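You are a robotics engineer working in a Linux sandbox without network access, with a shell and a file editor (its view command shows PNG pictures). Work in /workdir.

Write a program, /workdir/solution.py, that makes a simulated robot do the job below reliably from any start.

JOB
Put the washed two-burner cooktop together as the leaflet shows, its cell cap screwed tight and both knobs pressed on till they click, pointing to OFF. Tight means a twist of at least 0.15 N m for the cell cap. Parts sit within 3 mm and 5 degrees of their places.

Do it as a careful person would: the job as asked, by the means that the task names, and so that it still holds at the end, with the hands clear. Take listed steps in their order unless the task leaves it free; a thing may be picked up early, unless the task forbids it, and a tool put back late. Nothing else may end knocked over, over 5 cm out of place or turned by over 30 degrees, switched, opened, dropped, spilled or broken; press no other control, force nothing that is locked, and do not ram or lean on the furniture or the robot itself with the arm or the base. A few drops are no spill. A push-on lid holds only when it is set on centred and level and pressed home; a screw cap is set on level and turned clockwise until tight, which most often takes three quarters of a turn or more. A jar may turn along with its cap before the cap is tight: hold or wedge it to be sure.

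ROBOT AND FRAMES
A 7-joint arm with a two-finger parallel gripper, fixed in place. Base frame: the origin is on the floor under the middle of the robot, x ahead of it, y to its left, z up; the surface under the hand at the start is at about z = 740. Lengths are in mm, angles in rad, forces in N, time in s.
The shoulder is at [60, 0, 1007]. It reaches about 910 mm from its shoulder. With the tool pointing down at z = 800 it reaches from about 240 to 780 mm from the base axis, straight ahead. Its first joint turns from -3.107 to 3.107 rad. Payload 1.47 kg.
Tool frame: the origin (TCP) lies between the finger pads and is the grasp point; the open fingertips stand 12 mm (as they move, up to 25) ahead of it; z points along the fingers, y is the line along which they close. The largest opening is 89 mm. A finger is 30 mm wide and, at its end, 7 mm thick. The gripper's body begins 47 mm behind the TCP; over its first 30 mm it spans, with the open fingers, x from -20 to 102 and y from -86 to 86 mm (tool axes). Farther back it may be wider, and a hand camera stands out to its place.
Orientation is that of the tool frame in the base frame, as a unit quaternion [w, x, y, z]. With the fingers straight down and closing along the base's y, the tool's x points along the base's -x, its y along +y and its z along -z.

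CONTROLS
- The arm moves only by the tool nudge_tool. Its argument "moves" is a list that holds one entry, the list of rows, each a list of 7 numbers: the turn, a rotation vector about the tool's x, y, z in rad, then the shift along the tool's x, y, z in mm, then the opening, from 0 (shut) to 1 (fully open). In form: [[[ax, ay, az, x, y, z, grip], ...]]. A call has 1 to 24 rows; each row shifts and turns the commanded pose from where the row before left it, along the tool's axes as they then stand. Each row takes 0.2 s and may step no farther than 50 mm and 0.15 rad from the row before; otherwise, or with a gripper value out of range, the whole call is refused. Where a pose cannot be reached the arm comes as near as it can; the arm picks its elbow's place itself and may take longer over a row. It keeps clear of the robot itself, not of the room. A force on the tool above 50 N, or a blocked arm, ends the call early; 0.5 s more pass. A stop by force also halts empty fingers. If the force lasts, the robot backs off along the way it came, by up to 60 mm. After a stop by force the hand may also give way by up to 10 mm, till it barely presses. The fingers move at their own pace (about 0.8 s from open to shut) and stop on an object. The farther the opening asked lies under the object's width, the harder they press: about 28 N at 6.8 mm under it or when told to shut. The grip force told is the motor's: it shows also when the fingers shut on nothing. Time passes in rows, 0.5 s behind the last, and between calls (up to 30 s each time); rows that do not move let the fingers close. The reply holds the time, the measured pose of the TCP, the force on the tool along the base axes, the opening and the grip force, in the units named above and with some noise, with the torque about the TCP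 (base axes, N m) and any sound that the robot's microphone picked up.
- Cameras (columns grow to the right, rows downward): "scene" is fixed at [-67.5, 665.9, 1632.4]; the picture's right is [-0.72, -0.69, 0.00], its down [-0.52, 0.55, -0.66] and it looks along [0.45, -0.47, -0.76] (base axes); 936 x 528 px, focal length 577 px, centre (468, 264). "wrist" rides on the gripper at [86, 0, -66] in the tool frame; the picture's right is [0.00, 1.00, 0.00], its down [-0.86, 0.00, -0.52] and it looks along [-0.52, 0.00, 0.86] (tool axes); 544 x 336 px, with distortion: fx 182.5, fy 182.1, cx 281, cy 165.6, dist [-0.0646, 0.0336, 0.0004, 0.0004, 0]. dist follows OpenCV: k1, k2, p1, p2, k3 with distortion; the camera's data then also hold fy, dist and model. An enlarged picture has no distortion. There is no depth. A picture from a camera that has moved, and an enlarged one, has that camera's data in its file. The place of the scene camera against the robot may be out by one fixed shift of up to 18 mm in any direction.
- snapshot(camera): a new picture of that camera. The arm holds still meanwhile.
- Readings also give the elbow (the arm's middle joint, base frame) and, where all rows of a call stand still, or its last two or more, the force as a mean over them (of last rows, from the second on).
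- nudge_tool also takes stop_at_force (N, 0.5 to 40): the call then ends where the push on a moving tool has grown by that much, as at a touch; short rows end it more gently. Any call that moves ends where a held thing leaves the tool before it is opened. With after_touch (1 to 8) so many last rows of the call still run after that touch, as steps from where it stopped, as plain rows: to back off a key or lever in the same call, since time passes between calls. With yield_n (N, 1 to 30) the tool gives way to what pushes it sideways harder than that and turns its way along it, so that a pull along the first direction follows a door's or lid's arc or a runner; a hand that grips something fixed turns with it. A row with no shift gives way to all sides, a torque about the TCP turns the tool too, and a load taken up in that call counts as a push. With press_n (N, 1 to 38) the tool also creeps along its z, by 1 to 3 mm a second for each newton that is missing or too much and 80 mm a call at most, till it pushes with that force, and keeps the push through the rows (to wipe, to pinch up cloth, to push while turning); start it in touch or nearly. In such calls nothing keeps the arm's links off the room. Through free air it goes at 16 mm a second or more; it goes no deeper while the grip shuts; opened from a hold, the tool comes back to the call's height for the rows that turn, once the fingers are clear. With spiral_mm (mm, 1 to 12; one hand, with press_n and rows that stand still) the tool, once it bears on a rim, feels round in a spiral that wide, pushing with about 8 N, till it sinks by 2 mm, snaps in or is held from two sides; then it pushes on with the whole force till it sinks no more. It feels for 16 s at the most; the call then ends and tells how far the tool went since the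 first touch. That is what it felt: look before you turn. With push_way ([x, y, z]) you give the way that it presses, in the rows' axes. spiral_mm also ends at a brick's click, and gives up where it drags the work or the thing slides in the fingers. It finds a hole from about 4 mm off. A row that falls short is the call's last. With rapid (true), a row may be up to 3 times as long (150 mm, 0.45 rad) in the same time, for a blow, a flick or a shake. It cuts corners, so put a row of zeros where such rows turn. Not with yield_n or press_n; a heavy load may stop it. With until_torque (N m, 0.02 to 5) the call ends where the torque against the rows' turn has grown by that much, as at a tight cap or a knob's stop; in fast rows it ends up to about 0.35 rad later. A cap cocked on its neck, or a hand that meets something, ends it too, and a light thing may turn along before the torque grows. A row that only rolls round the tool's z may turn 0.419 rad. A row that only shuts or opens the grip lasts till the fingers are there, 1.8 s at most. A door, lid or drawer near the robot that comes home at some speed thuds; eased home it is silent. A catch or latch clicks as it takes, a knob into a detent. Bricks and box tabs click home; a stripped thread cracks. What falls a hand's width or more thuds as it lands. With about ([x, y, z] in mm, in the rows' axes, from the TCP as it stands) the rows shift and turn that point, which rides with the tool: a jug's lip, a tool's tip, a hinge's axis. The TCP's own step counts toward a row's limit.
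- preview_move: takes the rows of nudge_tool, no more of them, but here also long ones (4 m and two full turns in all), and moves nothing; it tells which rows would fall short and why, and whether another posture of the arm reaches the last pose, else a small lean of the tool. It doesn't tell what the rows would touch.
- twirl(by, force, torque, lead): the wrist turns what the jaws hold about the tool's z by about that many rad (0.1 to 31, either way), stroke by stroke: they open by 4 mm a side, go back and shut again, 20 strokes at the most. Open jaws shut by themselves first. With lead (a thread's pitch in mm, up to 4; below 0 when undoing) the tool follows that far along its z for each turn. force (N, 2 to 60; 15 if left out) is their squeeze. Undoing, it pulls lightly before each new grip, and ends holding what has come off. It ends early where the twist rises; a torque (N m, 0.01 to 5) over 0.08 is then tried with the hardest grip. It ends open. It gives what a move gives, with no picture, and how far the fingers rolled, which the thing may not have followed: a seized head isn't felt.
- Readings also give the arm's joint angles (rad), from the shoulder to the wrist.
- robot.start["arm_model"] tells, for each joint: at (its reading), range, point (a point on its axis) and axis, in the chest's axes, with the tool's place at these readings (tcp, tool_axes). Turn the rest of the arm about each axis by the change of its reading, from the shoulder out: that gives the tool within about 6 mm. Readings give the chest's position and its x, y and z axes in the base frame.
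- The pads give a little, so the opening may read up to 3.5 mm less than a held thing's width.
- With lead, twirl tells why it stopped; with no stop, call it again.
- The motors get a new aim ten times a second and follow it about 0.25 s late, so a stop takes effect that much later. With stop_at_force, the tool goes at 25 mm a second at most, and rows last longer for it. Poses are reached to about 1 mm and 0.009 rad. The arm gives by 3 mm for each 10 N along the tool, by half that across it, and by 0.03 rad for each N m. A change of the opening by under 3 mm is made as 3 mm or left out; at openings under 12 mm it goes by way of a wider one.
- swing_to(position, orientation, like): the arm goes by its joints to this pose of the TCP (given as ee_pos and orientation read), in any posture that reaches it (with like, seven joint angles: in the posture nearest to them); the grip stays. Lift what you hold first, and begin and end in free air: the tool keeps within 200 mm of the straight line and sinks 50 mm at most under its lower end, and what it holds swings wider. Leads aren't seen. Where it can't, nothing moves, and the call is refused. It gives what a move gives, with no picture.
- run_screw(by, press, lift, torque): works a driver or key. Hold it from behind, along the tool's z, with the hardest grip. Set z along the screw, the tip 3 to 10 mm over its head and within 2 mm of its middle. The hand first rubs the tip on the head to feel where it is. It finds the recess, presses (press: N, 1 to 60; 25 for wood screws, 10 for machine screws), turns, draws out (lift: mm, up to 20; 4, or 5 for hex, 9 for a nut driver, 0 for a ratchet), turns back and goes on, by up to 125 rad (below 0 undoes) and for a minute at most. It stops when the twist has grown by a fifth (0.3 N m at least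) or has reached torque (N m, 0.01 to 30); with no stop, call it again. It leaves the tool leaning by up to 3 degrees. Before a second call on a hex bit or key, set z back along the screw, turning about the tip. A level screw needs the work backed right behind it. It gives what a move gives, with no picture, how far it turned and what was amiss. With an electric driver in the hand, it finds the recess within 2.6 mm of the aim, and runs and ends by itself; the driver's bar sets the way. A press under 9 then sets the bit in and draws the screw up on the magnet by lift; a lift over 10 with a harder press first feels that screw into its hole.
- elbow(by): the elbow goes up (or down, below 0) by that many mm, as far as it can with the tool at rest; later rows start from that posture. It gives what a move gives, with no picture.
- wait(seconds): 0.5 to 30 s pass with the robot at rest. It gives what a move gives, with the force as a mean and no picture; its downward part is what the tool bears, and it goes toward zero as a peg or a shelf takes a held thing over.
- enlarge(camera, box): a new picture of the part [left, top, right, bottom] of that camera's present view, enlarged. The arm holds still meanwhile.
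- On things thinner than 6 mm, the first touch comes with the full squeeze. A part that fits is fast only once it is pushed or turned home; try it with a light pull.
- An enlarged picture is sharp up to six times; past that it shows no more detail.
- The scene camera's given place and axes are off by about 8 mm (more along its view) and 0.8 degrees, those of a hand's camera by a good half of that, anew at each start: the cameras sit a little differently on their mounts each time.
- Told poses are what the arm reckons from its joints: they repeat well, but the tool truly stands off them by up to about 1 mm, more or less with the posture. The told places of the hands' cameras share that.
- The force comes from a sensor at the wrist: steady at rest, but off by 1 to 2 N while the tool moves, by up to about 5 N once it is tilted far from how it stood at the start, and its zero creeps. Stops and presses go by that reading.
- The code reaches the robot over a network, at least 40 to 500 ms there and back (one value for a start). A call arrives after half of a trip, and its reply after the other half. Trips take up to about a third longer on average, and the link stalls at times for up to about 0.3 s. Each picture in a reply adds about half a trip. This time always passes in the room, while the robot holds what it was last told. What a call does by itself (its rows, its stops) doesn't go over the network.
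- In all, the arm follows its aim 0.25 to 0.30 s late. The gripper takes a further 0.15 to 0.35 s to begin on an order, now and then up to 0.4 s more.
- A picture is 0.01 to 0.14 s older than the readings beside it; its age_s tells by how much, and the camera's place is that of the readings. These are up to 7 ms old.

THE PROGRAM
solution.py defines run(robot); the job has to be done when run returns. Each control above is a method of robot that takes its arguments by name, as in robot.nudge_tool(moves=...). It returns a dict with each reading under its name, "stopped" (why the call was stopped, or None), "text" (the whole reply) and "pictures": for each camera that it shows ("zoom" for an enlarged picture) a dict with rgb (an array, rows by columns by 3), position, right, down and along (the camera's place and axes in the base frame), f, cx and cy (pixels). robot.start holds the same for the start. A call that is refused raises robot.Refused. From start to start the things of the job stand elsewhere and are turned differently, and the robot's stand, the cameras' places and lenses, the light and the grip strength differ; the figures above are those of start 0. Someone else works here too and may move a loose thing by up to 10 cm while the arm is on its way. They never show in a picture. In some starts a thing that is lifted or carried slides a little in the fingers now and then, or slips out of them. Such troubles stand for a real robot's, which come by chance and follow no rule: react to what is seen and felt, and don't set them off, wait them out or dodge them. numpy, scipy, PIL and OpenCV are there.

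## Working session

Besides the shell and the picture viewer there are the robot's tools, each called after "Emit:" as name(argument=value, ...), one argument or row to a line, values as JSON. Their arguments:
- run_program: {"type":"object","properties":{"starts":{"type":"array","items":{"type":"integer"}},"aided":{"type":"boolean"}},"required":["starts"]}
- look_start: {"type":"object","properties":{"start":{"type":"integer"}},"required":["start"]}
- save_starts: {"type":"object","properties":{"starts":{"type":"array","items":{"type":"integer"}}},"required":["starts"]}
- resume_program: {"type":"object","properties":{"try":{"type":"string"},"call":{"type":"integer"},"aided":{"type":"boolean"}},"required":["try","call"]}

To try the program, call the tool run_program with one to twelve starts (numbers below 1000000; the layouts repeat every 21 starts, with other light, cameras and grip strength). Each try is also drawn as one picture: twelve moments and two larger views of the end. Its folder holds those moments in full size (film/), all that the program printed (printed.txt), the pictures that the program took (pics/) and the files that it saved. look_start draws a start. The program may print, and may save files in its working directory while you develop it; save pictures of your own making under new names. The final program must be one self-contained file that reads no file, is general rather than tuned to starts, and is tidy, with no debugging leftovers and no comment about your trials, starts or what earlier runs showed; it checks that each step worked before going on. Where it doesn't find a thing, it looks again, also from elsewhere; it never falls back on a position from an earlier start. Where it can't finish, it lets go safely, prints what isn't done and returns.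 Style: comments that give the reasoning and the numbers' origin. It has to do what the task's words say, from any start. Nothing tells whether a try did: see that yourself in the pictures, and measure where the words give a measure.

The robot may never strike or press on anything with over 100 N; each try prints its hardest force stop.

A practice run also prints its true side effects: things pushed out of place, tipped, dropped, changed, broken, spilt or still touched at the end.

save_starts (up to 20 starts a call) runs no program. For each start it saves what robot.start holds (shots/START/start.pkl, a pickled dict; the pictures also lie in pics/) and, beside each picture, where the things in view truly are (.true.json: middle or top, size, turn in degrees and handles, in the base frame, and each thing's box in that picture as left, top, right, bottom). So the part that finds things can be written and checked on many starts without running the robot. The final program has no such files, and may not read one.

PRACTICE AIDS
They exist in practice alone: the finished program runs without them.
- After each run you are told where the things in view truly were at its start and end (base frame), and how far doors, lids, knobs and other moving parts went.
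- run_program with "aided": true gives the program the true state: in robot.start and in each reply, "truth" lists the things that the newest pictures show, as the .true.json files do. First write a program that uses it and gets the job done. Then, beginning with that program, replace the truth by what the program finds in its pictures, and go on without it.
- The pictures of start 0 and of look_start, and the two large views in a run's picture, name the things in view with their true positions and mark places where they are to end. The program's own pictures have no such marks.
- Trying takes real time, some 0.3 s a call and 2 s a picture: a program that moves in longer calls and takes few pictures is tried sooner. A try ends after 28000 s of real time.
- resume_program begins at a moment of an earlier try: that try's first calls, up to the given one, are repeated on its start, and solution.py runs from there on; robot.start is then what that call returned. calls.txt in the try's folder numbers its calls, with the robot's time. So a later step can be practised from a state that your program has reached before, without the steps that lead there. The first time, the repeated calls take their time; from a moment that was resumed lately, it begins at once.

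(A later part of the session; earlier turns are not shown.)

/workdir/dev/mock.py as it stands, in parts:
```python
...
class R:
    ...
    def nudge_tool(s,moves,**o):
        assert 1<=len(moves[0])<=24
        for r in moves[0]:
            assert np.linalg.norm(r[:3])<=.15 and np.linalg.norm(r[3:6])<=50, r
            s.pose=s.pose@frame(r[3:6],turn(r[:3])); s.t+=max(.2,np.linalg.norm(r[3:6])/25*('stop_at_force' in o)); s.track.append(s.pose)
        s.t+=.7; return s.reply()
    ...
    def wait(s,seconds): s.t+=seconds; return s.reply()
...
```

```bash
cd /workdir; for r in runs/030*; do echo "== $r"; grep -E "TROUBLE|NOTE|Error|twirl|^real| locate " $r/log.txt | sed -E 's/ +/ /g' | cut -c1-150; grep " press " $r/log.txt | sed -E 's/ +/ /g' | cut -c1-70 | tr '\n' '|'; echo; done; grep -h -A12 '"leaflet"' shots/*/pics/*.true.json | tr -d ' \n' | grep -o '"name":"leaflet"[^}]*' | cut -c1-150 | head -30
```

```text
== runs/030_start39
330s twirl 11.87 the twist at the wrist rose to the torque asked for [ 0.32 0.49 -6.46] []
real 1017 cpu 96 {'low': 1064.8, 'j3': 2.58}
912s press 22 [ 0.02 0.22 -0.67] [ 1.2 0.2 -1.7] 1 stopped in row 14: |1011s press 22 [-0.07 0.22 -0.77] [ 3.5 3.6 -5.2] 1 stopped in row 15:|
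== runs/030_start40
244s NOTE spiral [-1.77 -0.04 14.91] [1. 0.4 1.3] stopped in row 3: it sank and bears again, or is held from two sides; 
395s twirl 12.71 the twist at the wrist rose to the torque asked for [ 0.37 -0.31 -3.8 ] []
424s NOTE stop stopped in row 8: the held thing left the tool; the commanded pose is [624.2 429.7 782.7] [0. 0. 0.]
427s TROUBLE the drip ring has slipped out of the fingers [624.2 429.7 782.7] 0.00
455s locate drip ring [621.22 442.31 748.9 ] 0.00 0.82 795.11 [620.98 442.2 748.2 ] [v24]
579s TROUBLE the large cup is not between the fingers [305.3 -5.1 774.8] 74.40
606s locate large cup [376.28 -15.94 756.39] 0.00 0.69 138.10 [376.09 -15.93 756.05] [v37]
real 1139 cpu 105 {'low': 1048.0, 'j3': 0.817}
1149s press 22 [ 0.82 0.06 -0.46] [ 0.2 0.6 -1.2] 1 stopped in row 16:|1231s press 22 [ 0.52 0.05 -0.68] [ 2.2 -0.1 0. ] 1 stopped in row 14:|
== runs/030_start41
237s TROUBLE the cap is not between the fingers [ 269. -635. 767.5] 62.00
265s locate cap [ 334.72 -616.34 751.28] 0.00 0.81 157.59 [ 334.79 -617. 751.34] [v18]
398s twirl 11.96 the twist at the wrist rose to the torque asked for [ 0.55 0.45 -5.7 ] []
real 1126 cpu 106 {'low': 1059.1, 'j3': 1.283}
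1078s press 22 [ 0.23 0.18 -0.66] [-0.1 -0.8 0.1] 1 stopped in row 16:|1186s press 22 [ 0.17 -0.19 -0.5 ] [ 0. 0.5 -2.6] 1 stopped in row 14:|
== runs/030_start42
218s NOTE spiral [-1.25 0.05 10.61] [-0.3 0.2 0.6] stopped in row 3: it sank and bears again, or is held from two sides; 
349s twirl 11.66 the twist at the wrist rose to the torque asked for [-0.37 0. -6.2 ] []
572s NOTE spiral [-0.95 0.79 -0.25] [ 0.5 -0.5 -0.5] stopped in row 3: it sank and bears again, or is held from two sides; 
685s NOTE stop stopped in row 18: the held thing left the tool; the commanded pose is [ 336.7 -113.7 783.2] [ 0.2 -0.1 -0.2]
687s TROUBLE the large cover has slipped out of the fingers [ 336.7 -113.7 783.2] 0.00
710s locate large cover [ 334.43 -121.91 746.68] 0.00 0.81 90.38 [ 334.29 -122.19 746.35] [v50]
real 1092 cpu 101 {'low': 1044.0, 'j3': 0.764}
995s press 22 [0.25 0.27 0.12] [ 1.5 -1. 0. ] 1 stopped in row 15: the|1092s press 22 [ 0.09 0.04 -0.31] [ 0.9 -0.4 0.2] 1 stopped in row 17:|
== runs/030_start43
359s twirl 11.85 the twist at the wrist rose to the torque asked for [ 0.58 0.68 -6.15] []
real 1071 cpu 99 {'low': 1059.9, 'j3': 2.951}
1012s press 22 [ 0.02 0.11 -0.8 ] [-0.3 -0.5 0.1] 1 stopped in row 16:|1114s press 22 [ 0.38 -0.06 -0.78] [ 3.1 -1.5 -3.4] 1 stopped in row 1|
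== runs/030_start44
341s twirl 11.87 the twist at the wrist rose to the torque asked for [ 0.41 -0.4 -4.79] []
real 998 cpu 91 {'low': 1062.9, 'j3': 0.815}
899s press 22 [ 0.68 -0.16 -0.04] [ 0.4 -0.5 -2.2] 1 stopped in row 16|995s press 22 [ 0.46 0.01 -0.22] [1.3 0.6 0.5] 1 stopped in row 15: th|
== runs/030_start45
376s twirl 11.89 the twist at the wrist rose to the torque asked for [ 0.65 0.71 -6.23] []
462s NOTE stop stopped in row 6: the held thing left the tool; the commanded pose is [ 595.7 -393.2 780.7] [ 0.2 0.4 -0.5]
464s TROUBLE the drip ring has slipped out of the fingers [ 595.8 -393.2 780.9] 0.00
491s locate drip ring [ 600.14 -408.31 748.21] 0.00 0.80 764.27 [ 599.74 -408.51 747.93] [v27]
558s TROUBLE the large cup is not between the fingers [236.6 -3.8 776.5] 74.00
586s locate large cup [236.53 -61.13 760.3 ] 0.98 0.70 210.35 [235.21 -61.81 757.58] [v36]
656s locate large cup [293.95 -66.78 755.65] 0.00 0.83 233.12 [293.51 -66.97 755.78] [v43]
938s TROUBLE the small cover did not come up with the fingers [269.4 363.4 782.9] 64.10
962s locate small cover [259.09 372.12 747.27] 0.00 0.84 89.52 [259.04 371.94 747.28] [v68]
1296s NOTE stop stopped in row 17: the held thing left the tool; the commanded pose is [279.3 -86.8 790. ] [-0.3 -0.3 -0.8]
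1297s TROUBLE the knob has slipped out of the fingers [279.4 -86.8 790.1] 0.00
1323s locate knob [ 271.87 -100.08 751.45] 0.00 0.71 147.58 [ 271.76 -100.27 751.93] [v93]
real 1276 cpu 149 {'low': 977.8, 'j3': 2.672}
1246s press 22 [-1.35 0.38 -3.17] [-3.4 -2.7 1.2] 1 stopped in row 17:|1391s press 22 [0.43 0.05 0.17] [ 0.1 0.9 -1.2] 1 stopped in row 15: t|
== runs/030_start46
358s twirl 11.85 the twist at the wrist rose to the torque asked for [ 0.19 0.13 -4.49] []
real 1106 cpu 94 {'low': 1051.8, 'j3': 2.283}
981s press 22 [0.46 0.22 0.69] [-0.4 -0.7 2. ] 0 stopped in row 15: th|987s press 30 [ 0.76 0.32 -2.01] [ 1.2 -0.1 -0.8] 1 stopped in row 18:|1096s press 22 [ 0.28 -0.17 -0.81] [ 1.2 -0.5 -1.9] 1 stopped in row 1|
== runs/030_start47
348s twirl 11.83 the twist at the wrist rose to the torque asked for [ 0.71 0.43 -5.21] []
real 1026 cpu 92 {'low': 1029.0, 'j3': 1.168}
982s press 22 [ 0.09 0.01 -0.72] [ 2. -2.1 -2.9] 1 stopped in row 15: |1047s press 22 [ 0.05 0.02 -0.56] [ 2.9 -0.8 -4. ] 1 stopped in row 15|
== runs/030_start48
155s TROUBLE the cell is not between the fingers [471. 628.7 794.1] 50.00
179s locate cell [407.64 557.65 763.39] 0.00 0.74 132.97 [407.94 557.32 764.52] [v14]
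386s twirl 12.81 the twist at the wrist rose to the torque asked for [-0.53 0.03 -3.87] []
real 1033 cpu 100 {'low': 1043.0, 'j3': 1.115}
968s press 22 [-0.25 0.21 -0.73] [ 2.5 0.7 -4.1] 1 stopped in row 15: |1034s press 22 [-1.98 0.01 -3.03] [-2.3 0.8 -0.7] 1 stopped in row 18:|
== runs/030_start49
382s twirl 12.36 the twist at the wrist rose to the torque asked for [ 0.59 -0.1 -5.22] []
510s TROUBLE the large cup is not where it was [ 281.6 -144.3 845. ] 73.60
537s locate large cup [319.81 -91.79 754.92] 0.00 0.85 227.46 [319.59 -91.91 755.67] [v30]
867s NOTE stop stopped in row 24: the held thing left the tool; the commanded pose is [323.1 60.7 817.8] [-0.3 -0.5 0.3]
869s TROUBLE the small cover has slipped out of the fingers [323.1 60.7 817.8] 0.00
897s locate small cover [312.02 78.44 746.67] 0.00 0.80 82.31 [312.01 78.4 747.17] [v58]
1071s NOTE stop stopped in row 3: the force on the tool changed by as much as was aske [ 571.7 -284.3 958.3] [-0.8 -1.9 -2.5]
1131s locate knob [ 537.76 -349.59 751.62] 0.00 0.68 140.23 [ 537.46 -349.78 751.82] [v77]
1260s NOTE stop stopped in row 23: the held thing left the tool; the commanded pose is [333.7 287.1 801.4] [-0.2 -0.1 1. ]
1261s TROUBLE the knob has slipped out of the fingers [333.9 286.9 801.1] 0.00
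1288s locate knob [339.95 290.49 751.7 ] 0.00 0.68 144.81 [339.55 290.61 751.82] [v86]
real 1276 cpu 150 {'low': 1045.0, 'j3': 1.044}
1220s press 22 [ 0.91 -0.13 0.16] [ 0. 0.4 -1.6] 1 stopped in row 15: |1361s press 22 [ 0.66 -0.15 -0.06] [ 0.9 0.3 -2.4] 1 stopped in row 16|
== runs/030_start50
240s NOTE spiral [-2.2 0.2 14.75] [0.4 0.2 1.1] stopped in row 3: it sank and bears again, or is held from two sides; 
261s TROUBLE the cap is not between the fingers [ 251.5 -639.2 766.2] 62.10
287s locate cap [ 321.49 -573.83 751.11] 0.00 0.70 101.00 [ 320.94 -574.42 750.72] [v19]
426s twirl 12.39 the twist at the wrist rose to the torque asked for [-0.27 0.33 -4.77] []
850s NOTE stop stopped in row 4: the held thing left the tool; the commanded pose is [324.7 -41.7 847.5] [0.4 0.3 0. ]
853s TROUBLE the small cover has slipped out of the fingers [324.7 -41.6 847.5] 0.00
879s locate small cover [333.6 -40.29 747.32] 0.00 0.80 86.49 [333.58 -40.81 747.22] [v58]
real 1199 cpu 115 {'low': 1052.0, 'j3': 0.852}
1174s press 22 [-0.07 0.22 -0.71] [ 2.2 2.1 -2.9] 1 stopped in row 16:|1281s press 22 [ 0.44 0.09 -0.38] [ 0.9 1. -1.6] 1 stopped in row 16: |
"name":"leaflet","centre":[825.0,-16.0,873.0],"size":[420.0,193.0,265.0],"yaw":-87.0,"tilt":0,"foot_top_z":[740.0,1005.0],"box":[307,26,463,221]
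"name":"leaflet","centre":[825.0,-16.0,873.0],"size":[420.0,193.0,265.0],"yaw":-87.0,"tilt":0,"foot_top_z":[740.0,1005.0],"box":[194,220,382,342]
```

```bash
cd /workdir && for s in 39 40 41 42 43 44 50; do echo == $s; awk '/chosen cell/{p=1} /chosen cap/{p=0} p' runs/030_start$s/log.txt | grep -vE "chosen|convey|shut" | sed -E 's/ +/ /g' | tail -n +3 | cut -c1-130; done; echo; sed -E 's/ +/ /g' runs/030_start42/log.txt | grep -E "^5[5-7][0-9]s" | cut -c1-130; echo; sed -E 's/ +/ /g' runs/030_start45/log.txt | grep -E "^(9[23][0-9]|5[45][0-9])s" | cut -c1-130; echo;  sed -E 's/ +/ /g' runs/030_start49/log.txt | grep -E "^10[4-9][0-9]s" | cut -c1-150
```

```text
== 39
189s in hand cell [-0.66 0.01 0.06] [ 0. -0.01 -0. ] 0.79 26.10 [v13]
194s above [-0.56 0.1 44.08] [ 0.4 0.5 -0.5]
199s down [-0.36 0.2 18.78] [ 0. 0.4 -0.3] None
203s measure cell [609.35 0.6 781.6 ] -0.88 [-0.03 0.29 -0.5 ] 0.86 tipped 0.01 -0.27 -0.00 [v14]
== 40
221s in hand cell [-1.08 -0.09 0.35] [ 0. -0.01 0. ] 0.81 26.00 [v13]
224s above [-0.17 0.27 43.63] [ 0.3 0. -0.4]
227s down [ 0.03 -0.03 39.23] [ 0.2 0.1 -0.5] stopped in row 8: the force on
229s in hand cell [0.07 0.01 0.02] [-0. 0. -0.] 0.79 26.00 [v14]
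231s above [ 0.33 0.06 43.81] [ 0.1 0.1 -0.3]
234s down [-0.07 0.06 39.51] [-0.7 0. -0.5] stopped in row 9: the force on
244s NOTE spiral [-1.77 -0.04 14.91] [1. 0.4 1.3] stopped in row 3: it sank and bears again, or is held from two sides; 
249s measure cell [660.02 0.21 781.82] -0.88 [-0.02 0.2 -0.23] 0.91 tipped 0.05 -0.38 -0.04 [v15]
== 41
203s in hand cell [-0.18 0.04 0.15] [-0. 0. 0.] 0.76 25.60 [v13]
210s above [-0.91 0.11 43.12] [ 0.1 0.1 -0.7]
214s down [ 0.19 0.51 19.62] [ 0. -0.1 -0.8] None
219s measure cell [611.35 0.97 782.65] -3.08 [0.7 0.52 0.31] 0.86 tipped 0.01 0.33 0.00 [v14]
== 42
199s in hand cell [-0.43 -0. 3.97] [-0. -0.01 0. ] 0.79 25.60 [v13]
202s above [ 0.02 0.34 43.99] [ 0.2 0.3 -0.8]
204s down [-0.08 0.04 38.89] [-0.2 0.2 -0.7] stopped in row 9: the force on
206s in hand cell [ 0.02 -0.01 -0.01] [ 0. -0. -0.] 0.78 25.60 [v14]
211s above [-0.35 -0.25 44.01] [ 0.1 0.1 -0.5]
213s down [ 0.15 0.05 39.81] [-0.4 0.1 -0.2] stopped in row 8: the force on
218s NOTE spiral [-1.25 0.05 10.61] [-0.3 0.2 0.6] stopped in row 3: it sank and bears again, or is held from two sides; 
222s measure cell [660.24 0.83 779.68] -1.08 [ 0.27 -0.27 -1.17] 0.90 tipped 0.00 -1.10 -0.00 [v15]
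== 43
212s in hand cell [-0.26 0.1 0.47] [-0. -0. -0.] 0.79 25.60 [v13]
214s above [ 0.2 -0.1 44.35] [ 0.2 0. -0.7]
219s down [-0.4 -0. 20.35] [ 0.3 0. -0.5] None
224s measure cell [609.88 -0.37 782. ] -1.08 [ 0.06 -0.59 0. ] 0.84 tipped 0.01 0.13 0.01 [v14]
== 44
201s in hand cell [-0.35 0.02 0.41] [ 0. -0.01 0. ] 0.81 25.60 [v13]
204s above [-0.1 -0.12 43.55] [ 0.1 0.1 -0.2]
208s down [ 0.1 -0.42 19.85] [ 0.3 0.2 -0.2] None
212s measure cell [609.91 -0.52 781.93] -1.28 [-0.09 -0.62 0. ] 0.89 tipped 0.04 -0.19 -0.02 [v14]
== 50
214s in hand cell [-1.13 -0.1 0.4 ] [ 0. -0.01 -0. ] 0.80 26.00 [v13]
220s above [ 0.44 -0.3 43.71] [ 0.2 0.2 -0.4]
222s down [ 0.34 -0.2 40.01] [-0.3 0.3 0.1] stopped in row 7: the force on
225s in hand cell [ 0.07 -0. -0.04] [-0. 0. 0.] 0.80 26.00 [v14]
227s above [-0.1 0.2 43.75] [ 0.1 0.1 -0.3]
229s down [-0.2 0.1 39.05] [-0.1 0.1 -0.4] stopped in row 8: the force on
240s NOTE spiral [-2.2 0.2 14.75] [0.4 0.2 1.1] stopped in row 3: it sank and bears again, or is held from two sides; 
244s measure cell [610.24 0.57 781.42] -1.28 [-0.33 0.29 -0.3 ] 0.90 tipped 0.04 -0.26 -0.02 [v15]

552s down [-0.29 0.09 12.24] [-0.4 0.2 -0.6] stopped in row 8: the force on
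554s in hand small cup [ 0.01 -0.02 -0.01] [-0. -0. 0.] 0.77 43.70 [v37]
558s above [ 0.55 0.09 18.05] [ 0.1 0.1 -0.6]
560s down [-0.05 0.19 12.15] [-0.4 -0.2 -0.6] stopped in row 9: the force on
572s NOTE spiral [-0.95 0.79 -0.25] [ 0.5 -0.5 -0.5] stopped in row 3: it sank and bears again, or is held from two sides; 
576s measure small cup [ 579.95 -148.59 815.54] -0.28 [-0.33 0.48 -0.31] 0.87 tipped 0.00 -0.37 0.00 [v38]
576s chosen large ring [ 0.38 271.66 762.64 0. -0. 0.5 ] True 0.20 1

541s down [ 0.9 -0.21 0.27] [0. 0.2 2.9] None
547s measure drip ring [530.51 -50.2 815.15] 0.60 [ 0.62 -0.41 0.37] 0.68 tipped 0.00 0.22 0.01 [v32]
547s chosen large cup [ -0.02 176.57 777. 0. 0.12 0. ] True 1.32 1
553s measure large cup [239.86 -2.59 739.78] 0.00 [-0.06 0.41 0. ] 0.87 [v33]
558s measure large cup [242.72 -0.86 740.16] 0.00 [2.85 1.74 0.38] 0.12 [v34]
558s TROUBLE the large cup is not between the fingers [236.6 -3.8 776.5] 74.00
920s measure large cover [530.33 250.59 853.42] 1.20 [ 0.72 0.38 -0.36] 0.95 tipped 0.00 -0.39 -0.00 [v64]
920s chosen small cover [ 1.05 419.05 768.44 0. -0. 0. ] True 0.00 1
927s measure small cover [269.27 363.61 739.78] 0.00 [-0.17 0.65 -0. ] 0.85 [v65]
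932s measure small cover [269.33 363.57 739.81] 0.00 [ 0.06 -0.04 0.03] 0.84 [v66]
934s shut 45.50 27.80 [ 0.3 -0.1 0. ] [139.1, 87.0, 1280.0]
938s TROUBLE the small cover did not come up with the fingers [269.4 363.4 782.9] 64.10

1041s measure pot stand [ 317.68 -433.85 739.94] -0.60 [ 0.54 -0.92 0.27] 0.77 [v71]
1046s measure pot stand [ 317.49 -433.82 739.93] -0.60 [-0.19 0.03 -0.01] 0.76 [v72]
1050s shut 4.80 26.60 [-0.2 0.1 0.8] [211.1, -121.0, 1232.9]
1052s chosen pot stand [ -0.36 547.48 885.54 -0. 0. -0.42] True 0.21 1
1052s convey 15.00
1071s NOTE stop stopped in row 3: the force on the tool changed by as much as was aske [ 571.7 -284.3 958.3] [-0.8 -1.9 -2.5]
1076s in hand pot stand [10.75 0.13 10.74] [-0.01 0.17 -0. ] 0.71 4.80 [v73]
1076s convey 81.00
1090s in hand pot stand [-0. -0.1 0. ] [ 0. 0. -0.] 0.71 4.80 [v74]
1097s above [-0.41 -0.33 18.23] [ 0.1 -0.1 -3.3]
```

```bash
cd /workdir && ls runs/001_start0/pics | grep png | tr '\n' ' '; ls /tmp/*.png | head -30; awk '/twirl/' runs/030_start44/calls.txt; grep -n -B3 -A6 twirl runs/030_start44/calls.txt
```

```text
000_scene.png 000_wrist.png 001_zoom.png 002_zoom.png 003_zoom.png 004_zoom.png 005_zoom.png 006_zoom.png 007_zoom.png 008_zoom.png 009_zoom.png 010_zoom.png 011_zoom.png 012_zoom.png /tmp/leaf.png
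/tmp/m.png
/tmp/m0.png
/tmp/m1.png
/tmp/p39.png
/tmp/p58.png
/tmp/parts.png
132 341.0 s twirl
129-129 283.9 s nudge_tool
130-130 284.8 s elbow
131-131 287.6 s nudge_tool
132:132 341.0 s twirl
133-133 342.3 s nudge_tool
134-134 346.7 s nudge_tool
135-135 347.8 s wait
136-136 347.9 s enlarge
137-137 348.7 s preview_move
138-138 353.8 s nudge_tool
```

View /tmp/leaf.png

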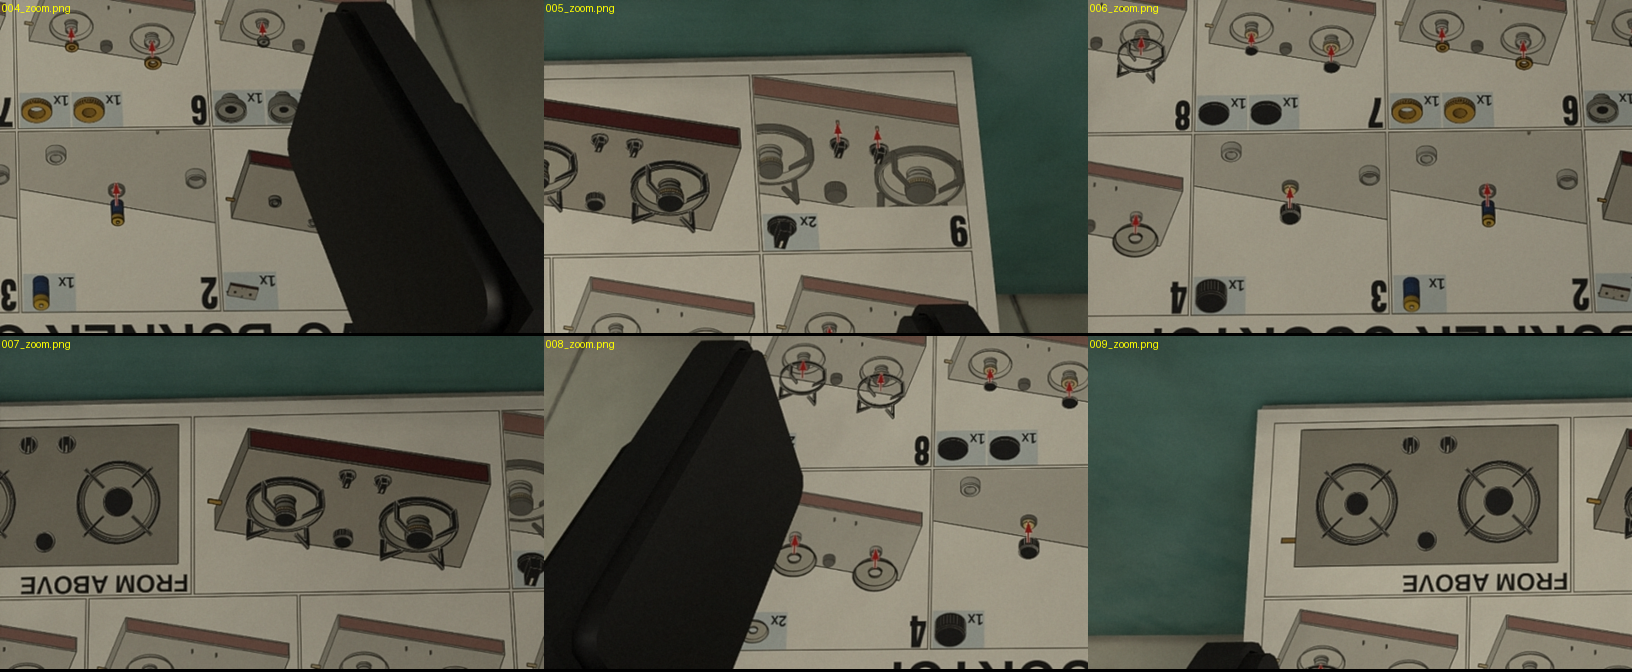

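```bash
cd /workdir && cat > solution.py <<'EOF'
def run(robot):
    r = robot.start
    print(r["stopped"], r["ee_pos"], r["gripper_width"])
    r = robot.nudge_tool(moves=[[[0, 0, 0, 0, 0, 0, 0]]])
    r = robot.wait(seconds=1)
    print("shut", r["gripper_width"], r["wrist_torque"], r["joint angles"][6])
    for i in range(14):
        robot.nudge_tool(moves=[[[0, 0, 0.012, 0, 0, 0, 0]] * 2])
        r = robot.wait(seconds=0.5)
        print("cw", r["wrist_torque"][2], r["joint angles"][6], end="; ")
        if abs(r["wrist_torque"][2]) > 0.35:
            break
    print()
    for i in range(22):
        robot.nudge_tool(moves=[[[0, 0, -0.012, 0, 0, 0, 0]] * 2])
        r = robot.wait(seconds=0.5)
        print("ccw", r["wrist_torque"][2], r["joint angles"][6], end="; ")
EOF
```

```text
(no output)
```

Emit:
resume_program(
  try="030_start44",
  call=132,
)

```text
start 44: the program ran to its end; ended at 397 s after 52 calls; force stops 0; side effects: hob cell cap is still touched; picture: runs/031_start44/film.png
truly, at the start (base frame, mm): drip ring middle [645.0, 413.0, 748.0], turned 165.0 degrees; large burner cup middle [218.0, -8.0, 756.0], turned -180.0 degrees; large flame ring middle [310.0, 220.0, 748.0], turned 142.0 degrees; large flame cover middle [269.0, -210.0, 747.0], turned -176.0 degrees; pot stand middle [331.0, 423.0, 773.0], turned -42.0 degrees; drip ring middle [587.0, -459.0, 748.0], turned 171.0 degrees; small burner cup middle [312.0, 127.0, 756.0], turned 110.0 degrees; small flame ring middle [311.0, 5.0, 748.0], turned 26.0 degrees; small flame cover middle [213.0, 169.0, 747.0], turned 62.0 degrees; pot stand middle [355.0, -445.0, 773.0], turned -41.0 degrees; igniter cell middle [252.0, 632.0, 765.0], turned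 46.0 degrees; control knob middle [336.0, 452.0, 753.0], turned -118.0 degrees; control knob middle [514.0, -623.0, 753.0], turned 77.0 degrees; cell cap middle [255.0, -615.0, 751.0], turned 158.0 degrees
truly, at the end (base frame, mm): large burner cup middle [218.0, -8.0, 756.0], turned -180.0 degrees; large flame ring middle [310.0, 220.0, 748.0], turned 142.0 degrees; large flame cover middle [269.0, -210.0, 747.0], turned -176.0 degrees; pot stand middle [331.0, 423.0, 773.0], turned -42.0 degrees; drip ring middle [587.0, -459.0, 748.0], turned 171.0 degrees; small burner cup middle [312.0, 127.0, 756.0], turned 110.0 degrees; small flame ring middle [311.0, 5.0, 748.0], turned 26.0 degrees; small flame cover middle [213.0, 169.0, 747.0], turned 62.0 degrees; pot stand middle [355.0, -445.0, 773.0], turned -41.0 degrees; control knob middle [336.0, 452.0, 753.0], turned -118.0 degrees; control knob middle [514.0, -623.0, 753.0], turned 77.0 degrees; cell cap middle [610.0, 0.0, 827.0], turned -105.0 degrees; two-burner cooktop middle [515.0, -15.0, 786.0], turned -90.0 degrees; leaflet middle [876.0, -98.0, 873.0], turned -79.0 degrees
the twist at the wrist rose to the torque asked for [610.3, 0.0, 845.3] 61.9
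shut 42.1 [-0.07, 0.02, 0.0] 2.101
cw 0.25 2.119; cw 0.22 2.14; cw 0.37 2.157; 
ccw -0.18 2.154; ccw -0.19 2.133; ccw -0.22 2.112; ccw -0.22 2.089; ccw -0.25 2.063; ccw -0.19 2.042; ccw -0.22 2.018; ccw -0.22 1.993; ccw -0.19 1.967; ccw -0.16 1.95; ccw -0.18 1.929; ccw -0.17 1.906; ccw -0.15 1.88; ccw -0.16 1.862; ccw -0.13 1.836; ccw -0.12 1.813; ccw -0.12 1.792; ccw -0.11 1.768; ccw -0.08 1.744; ccw -0.06 1.719; ccw -0.05 1.695; ccw -0.05 1.676;
```

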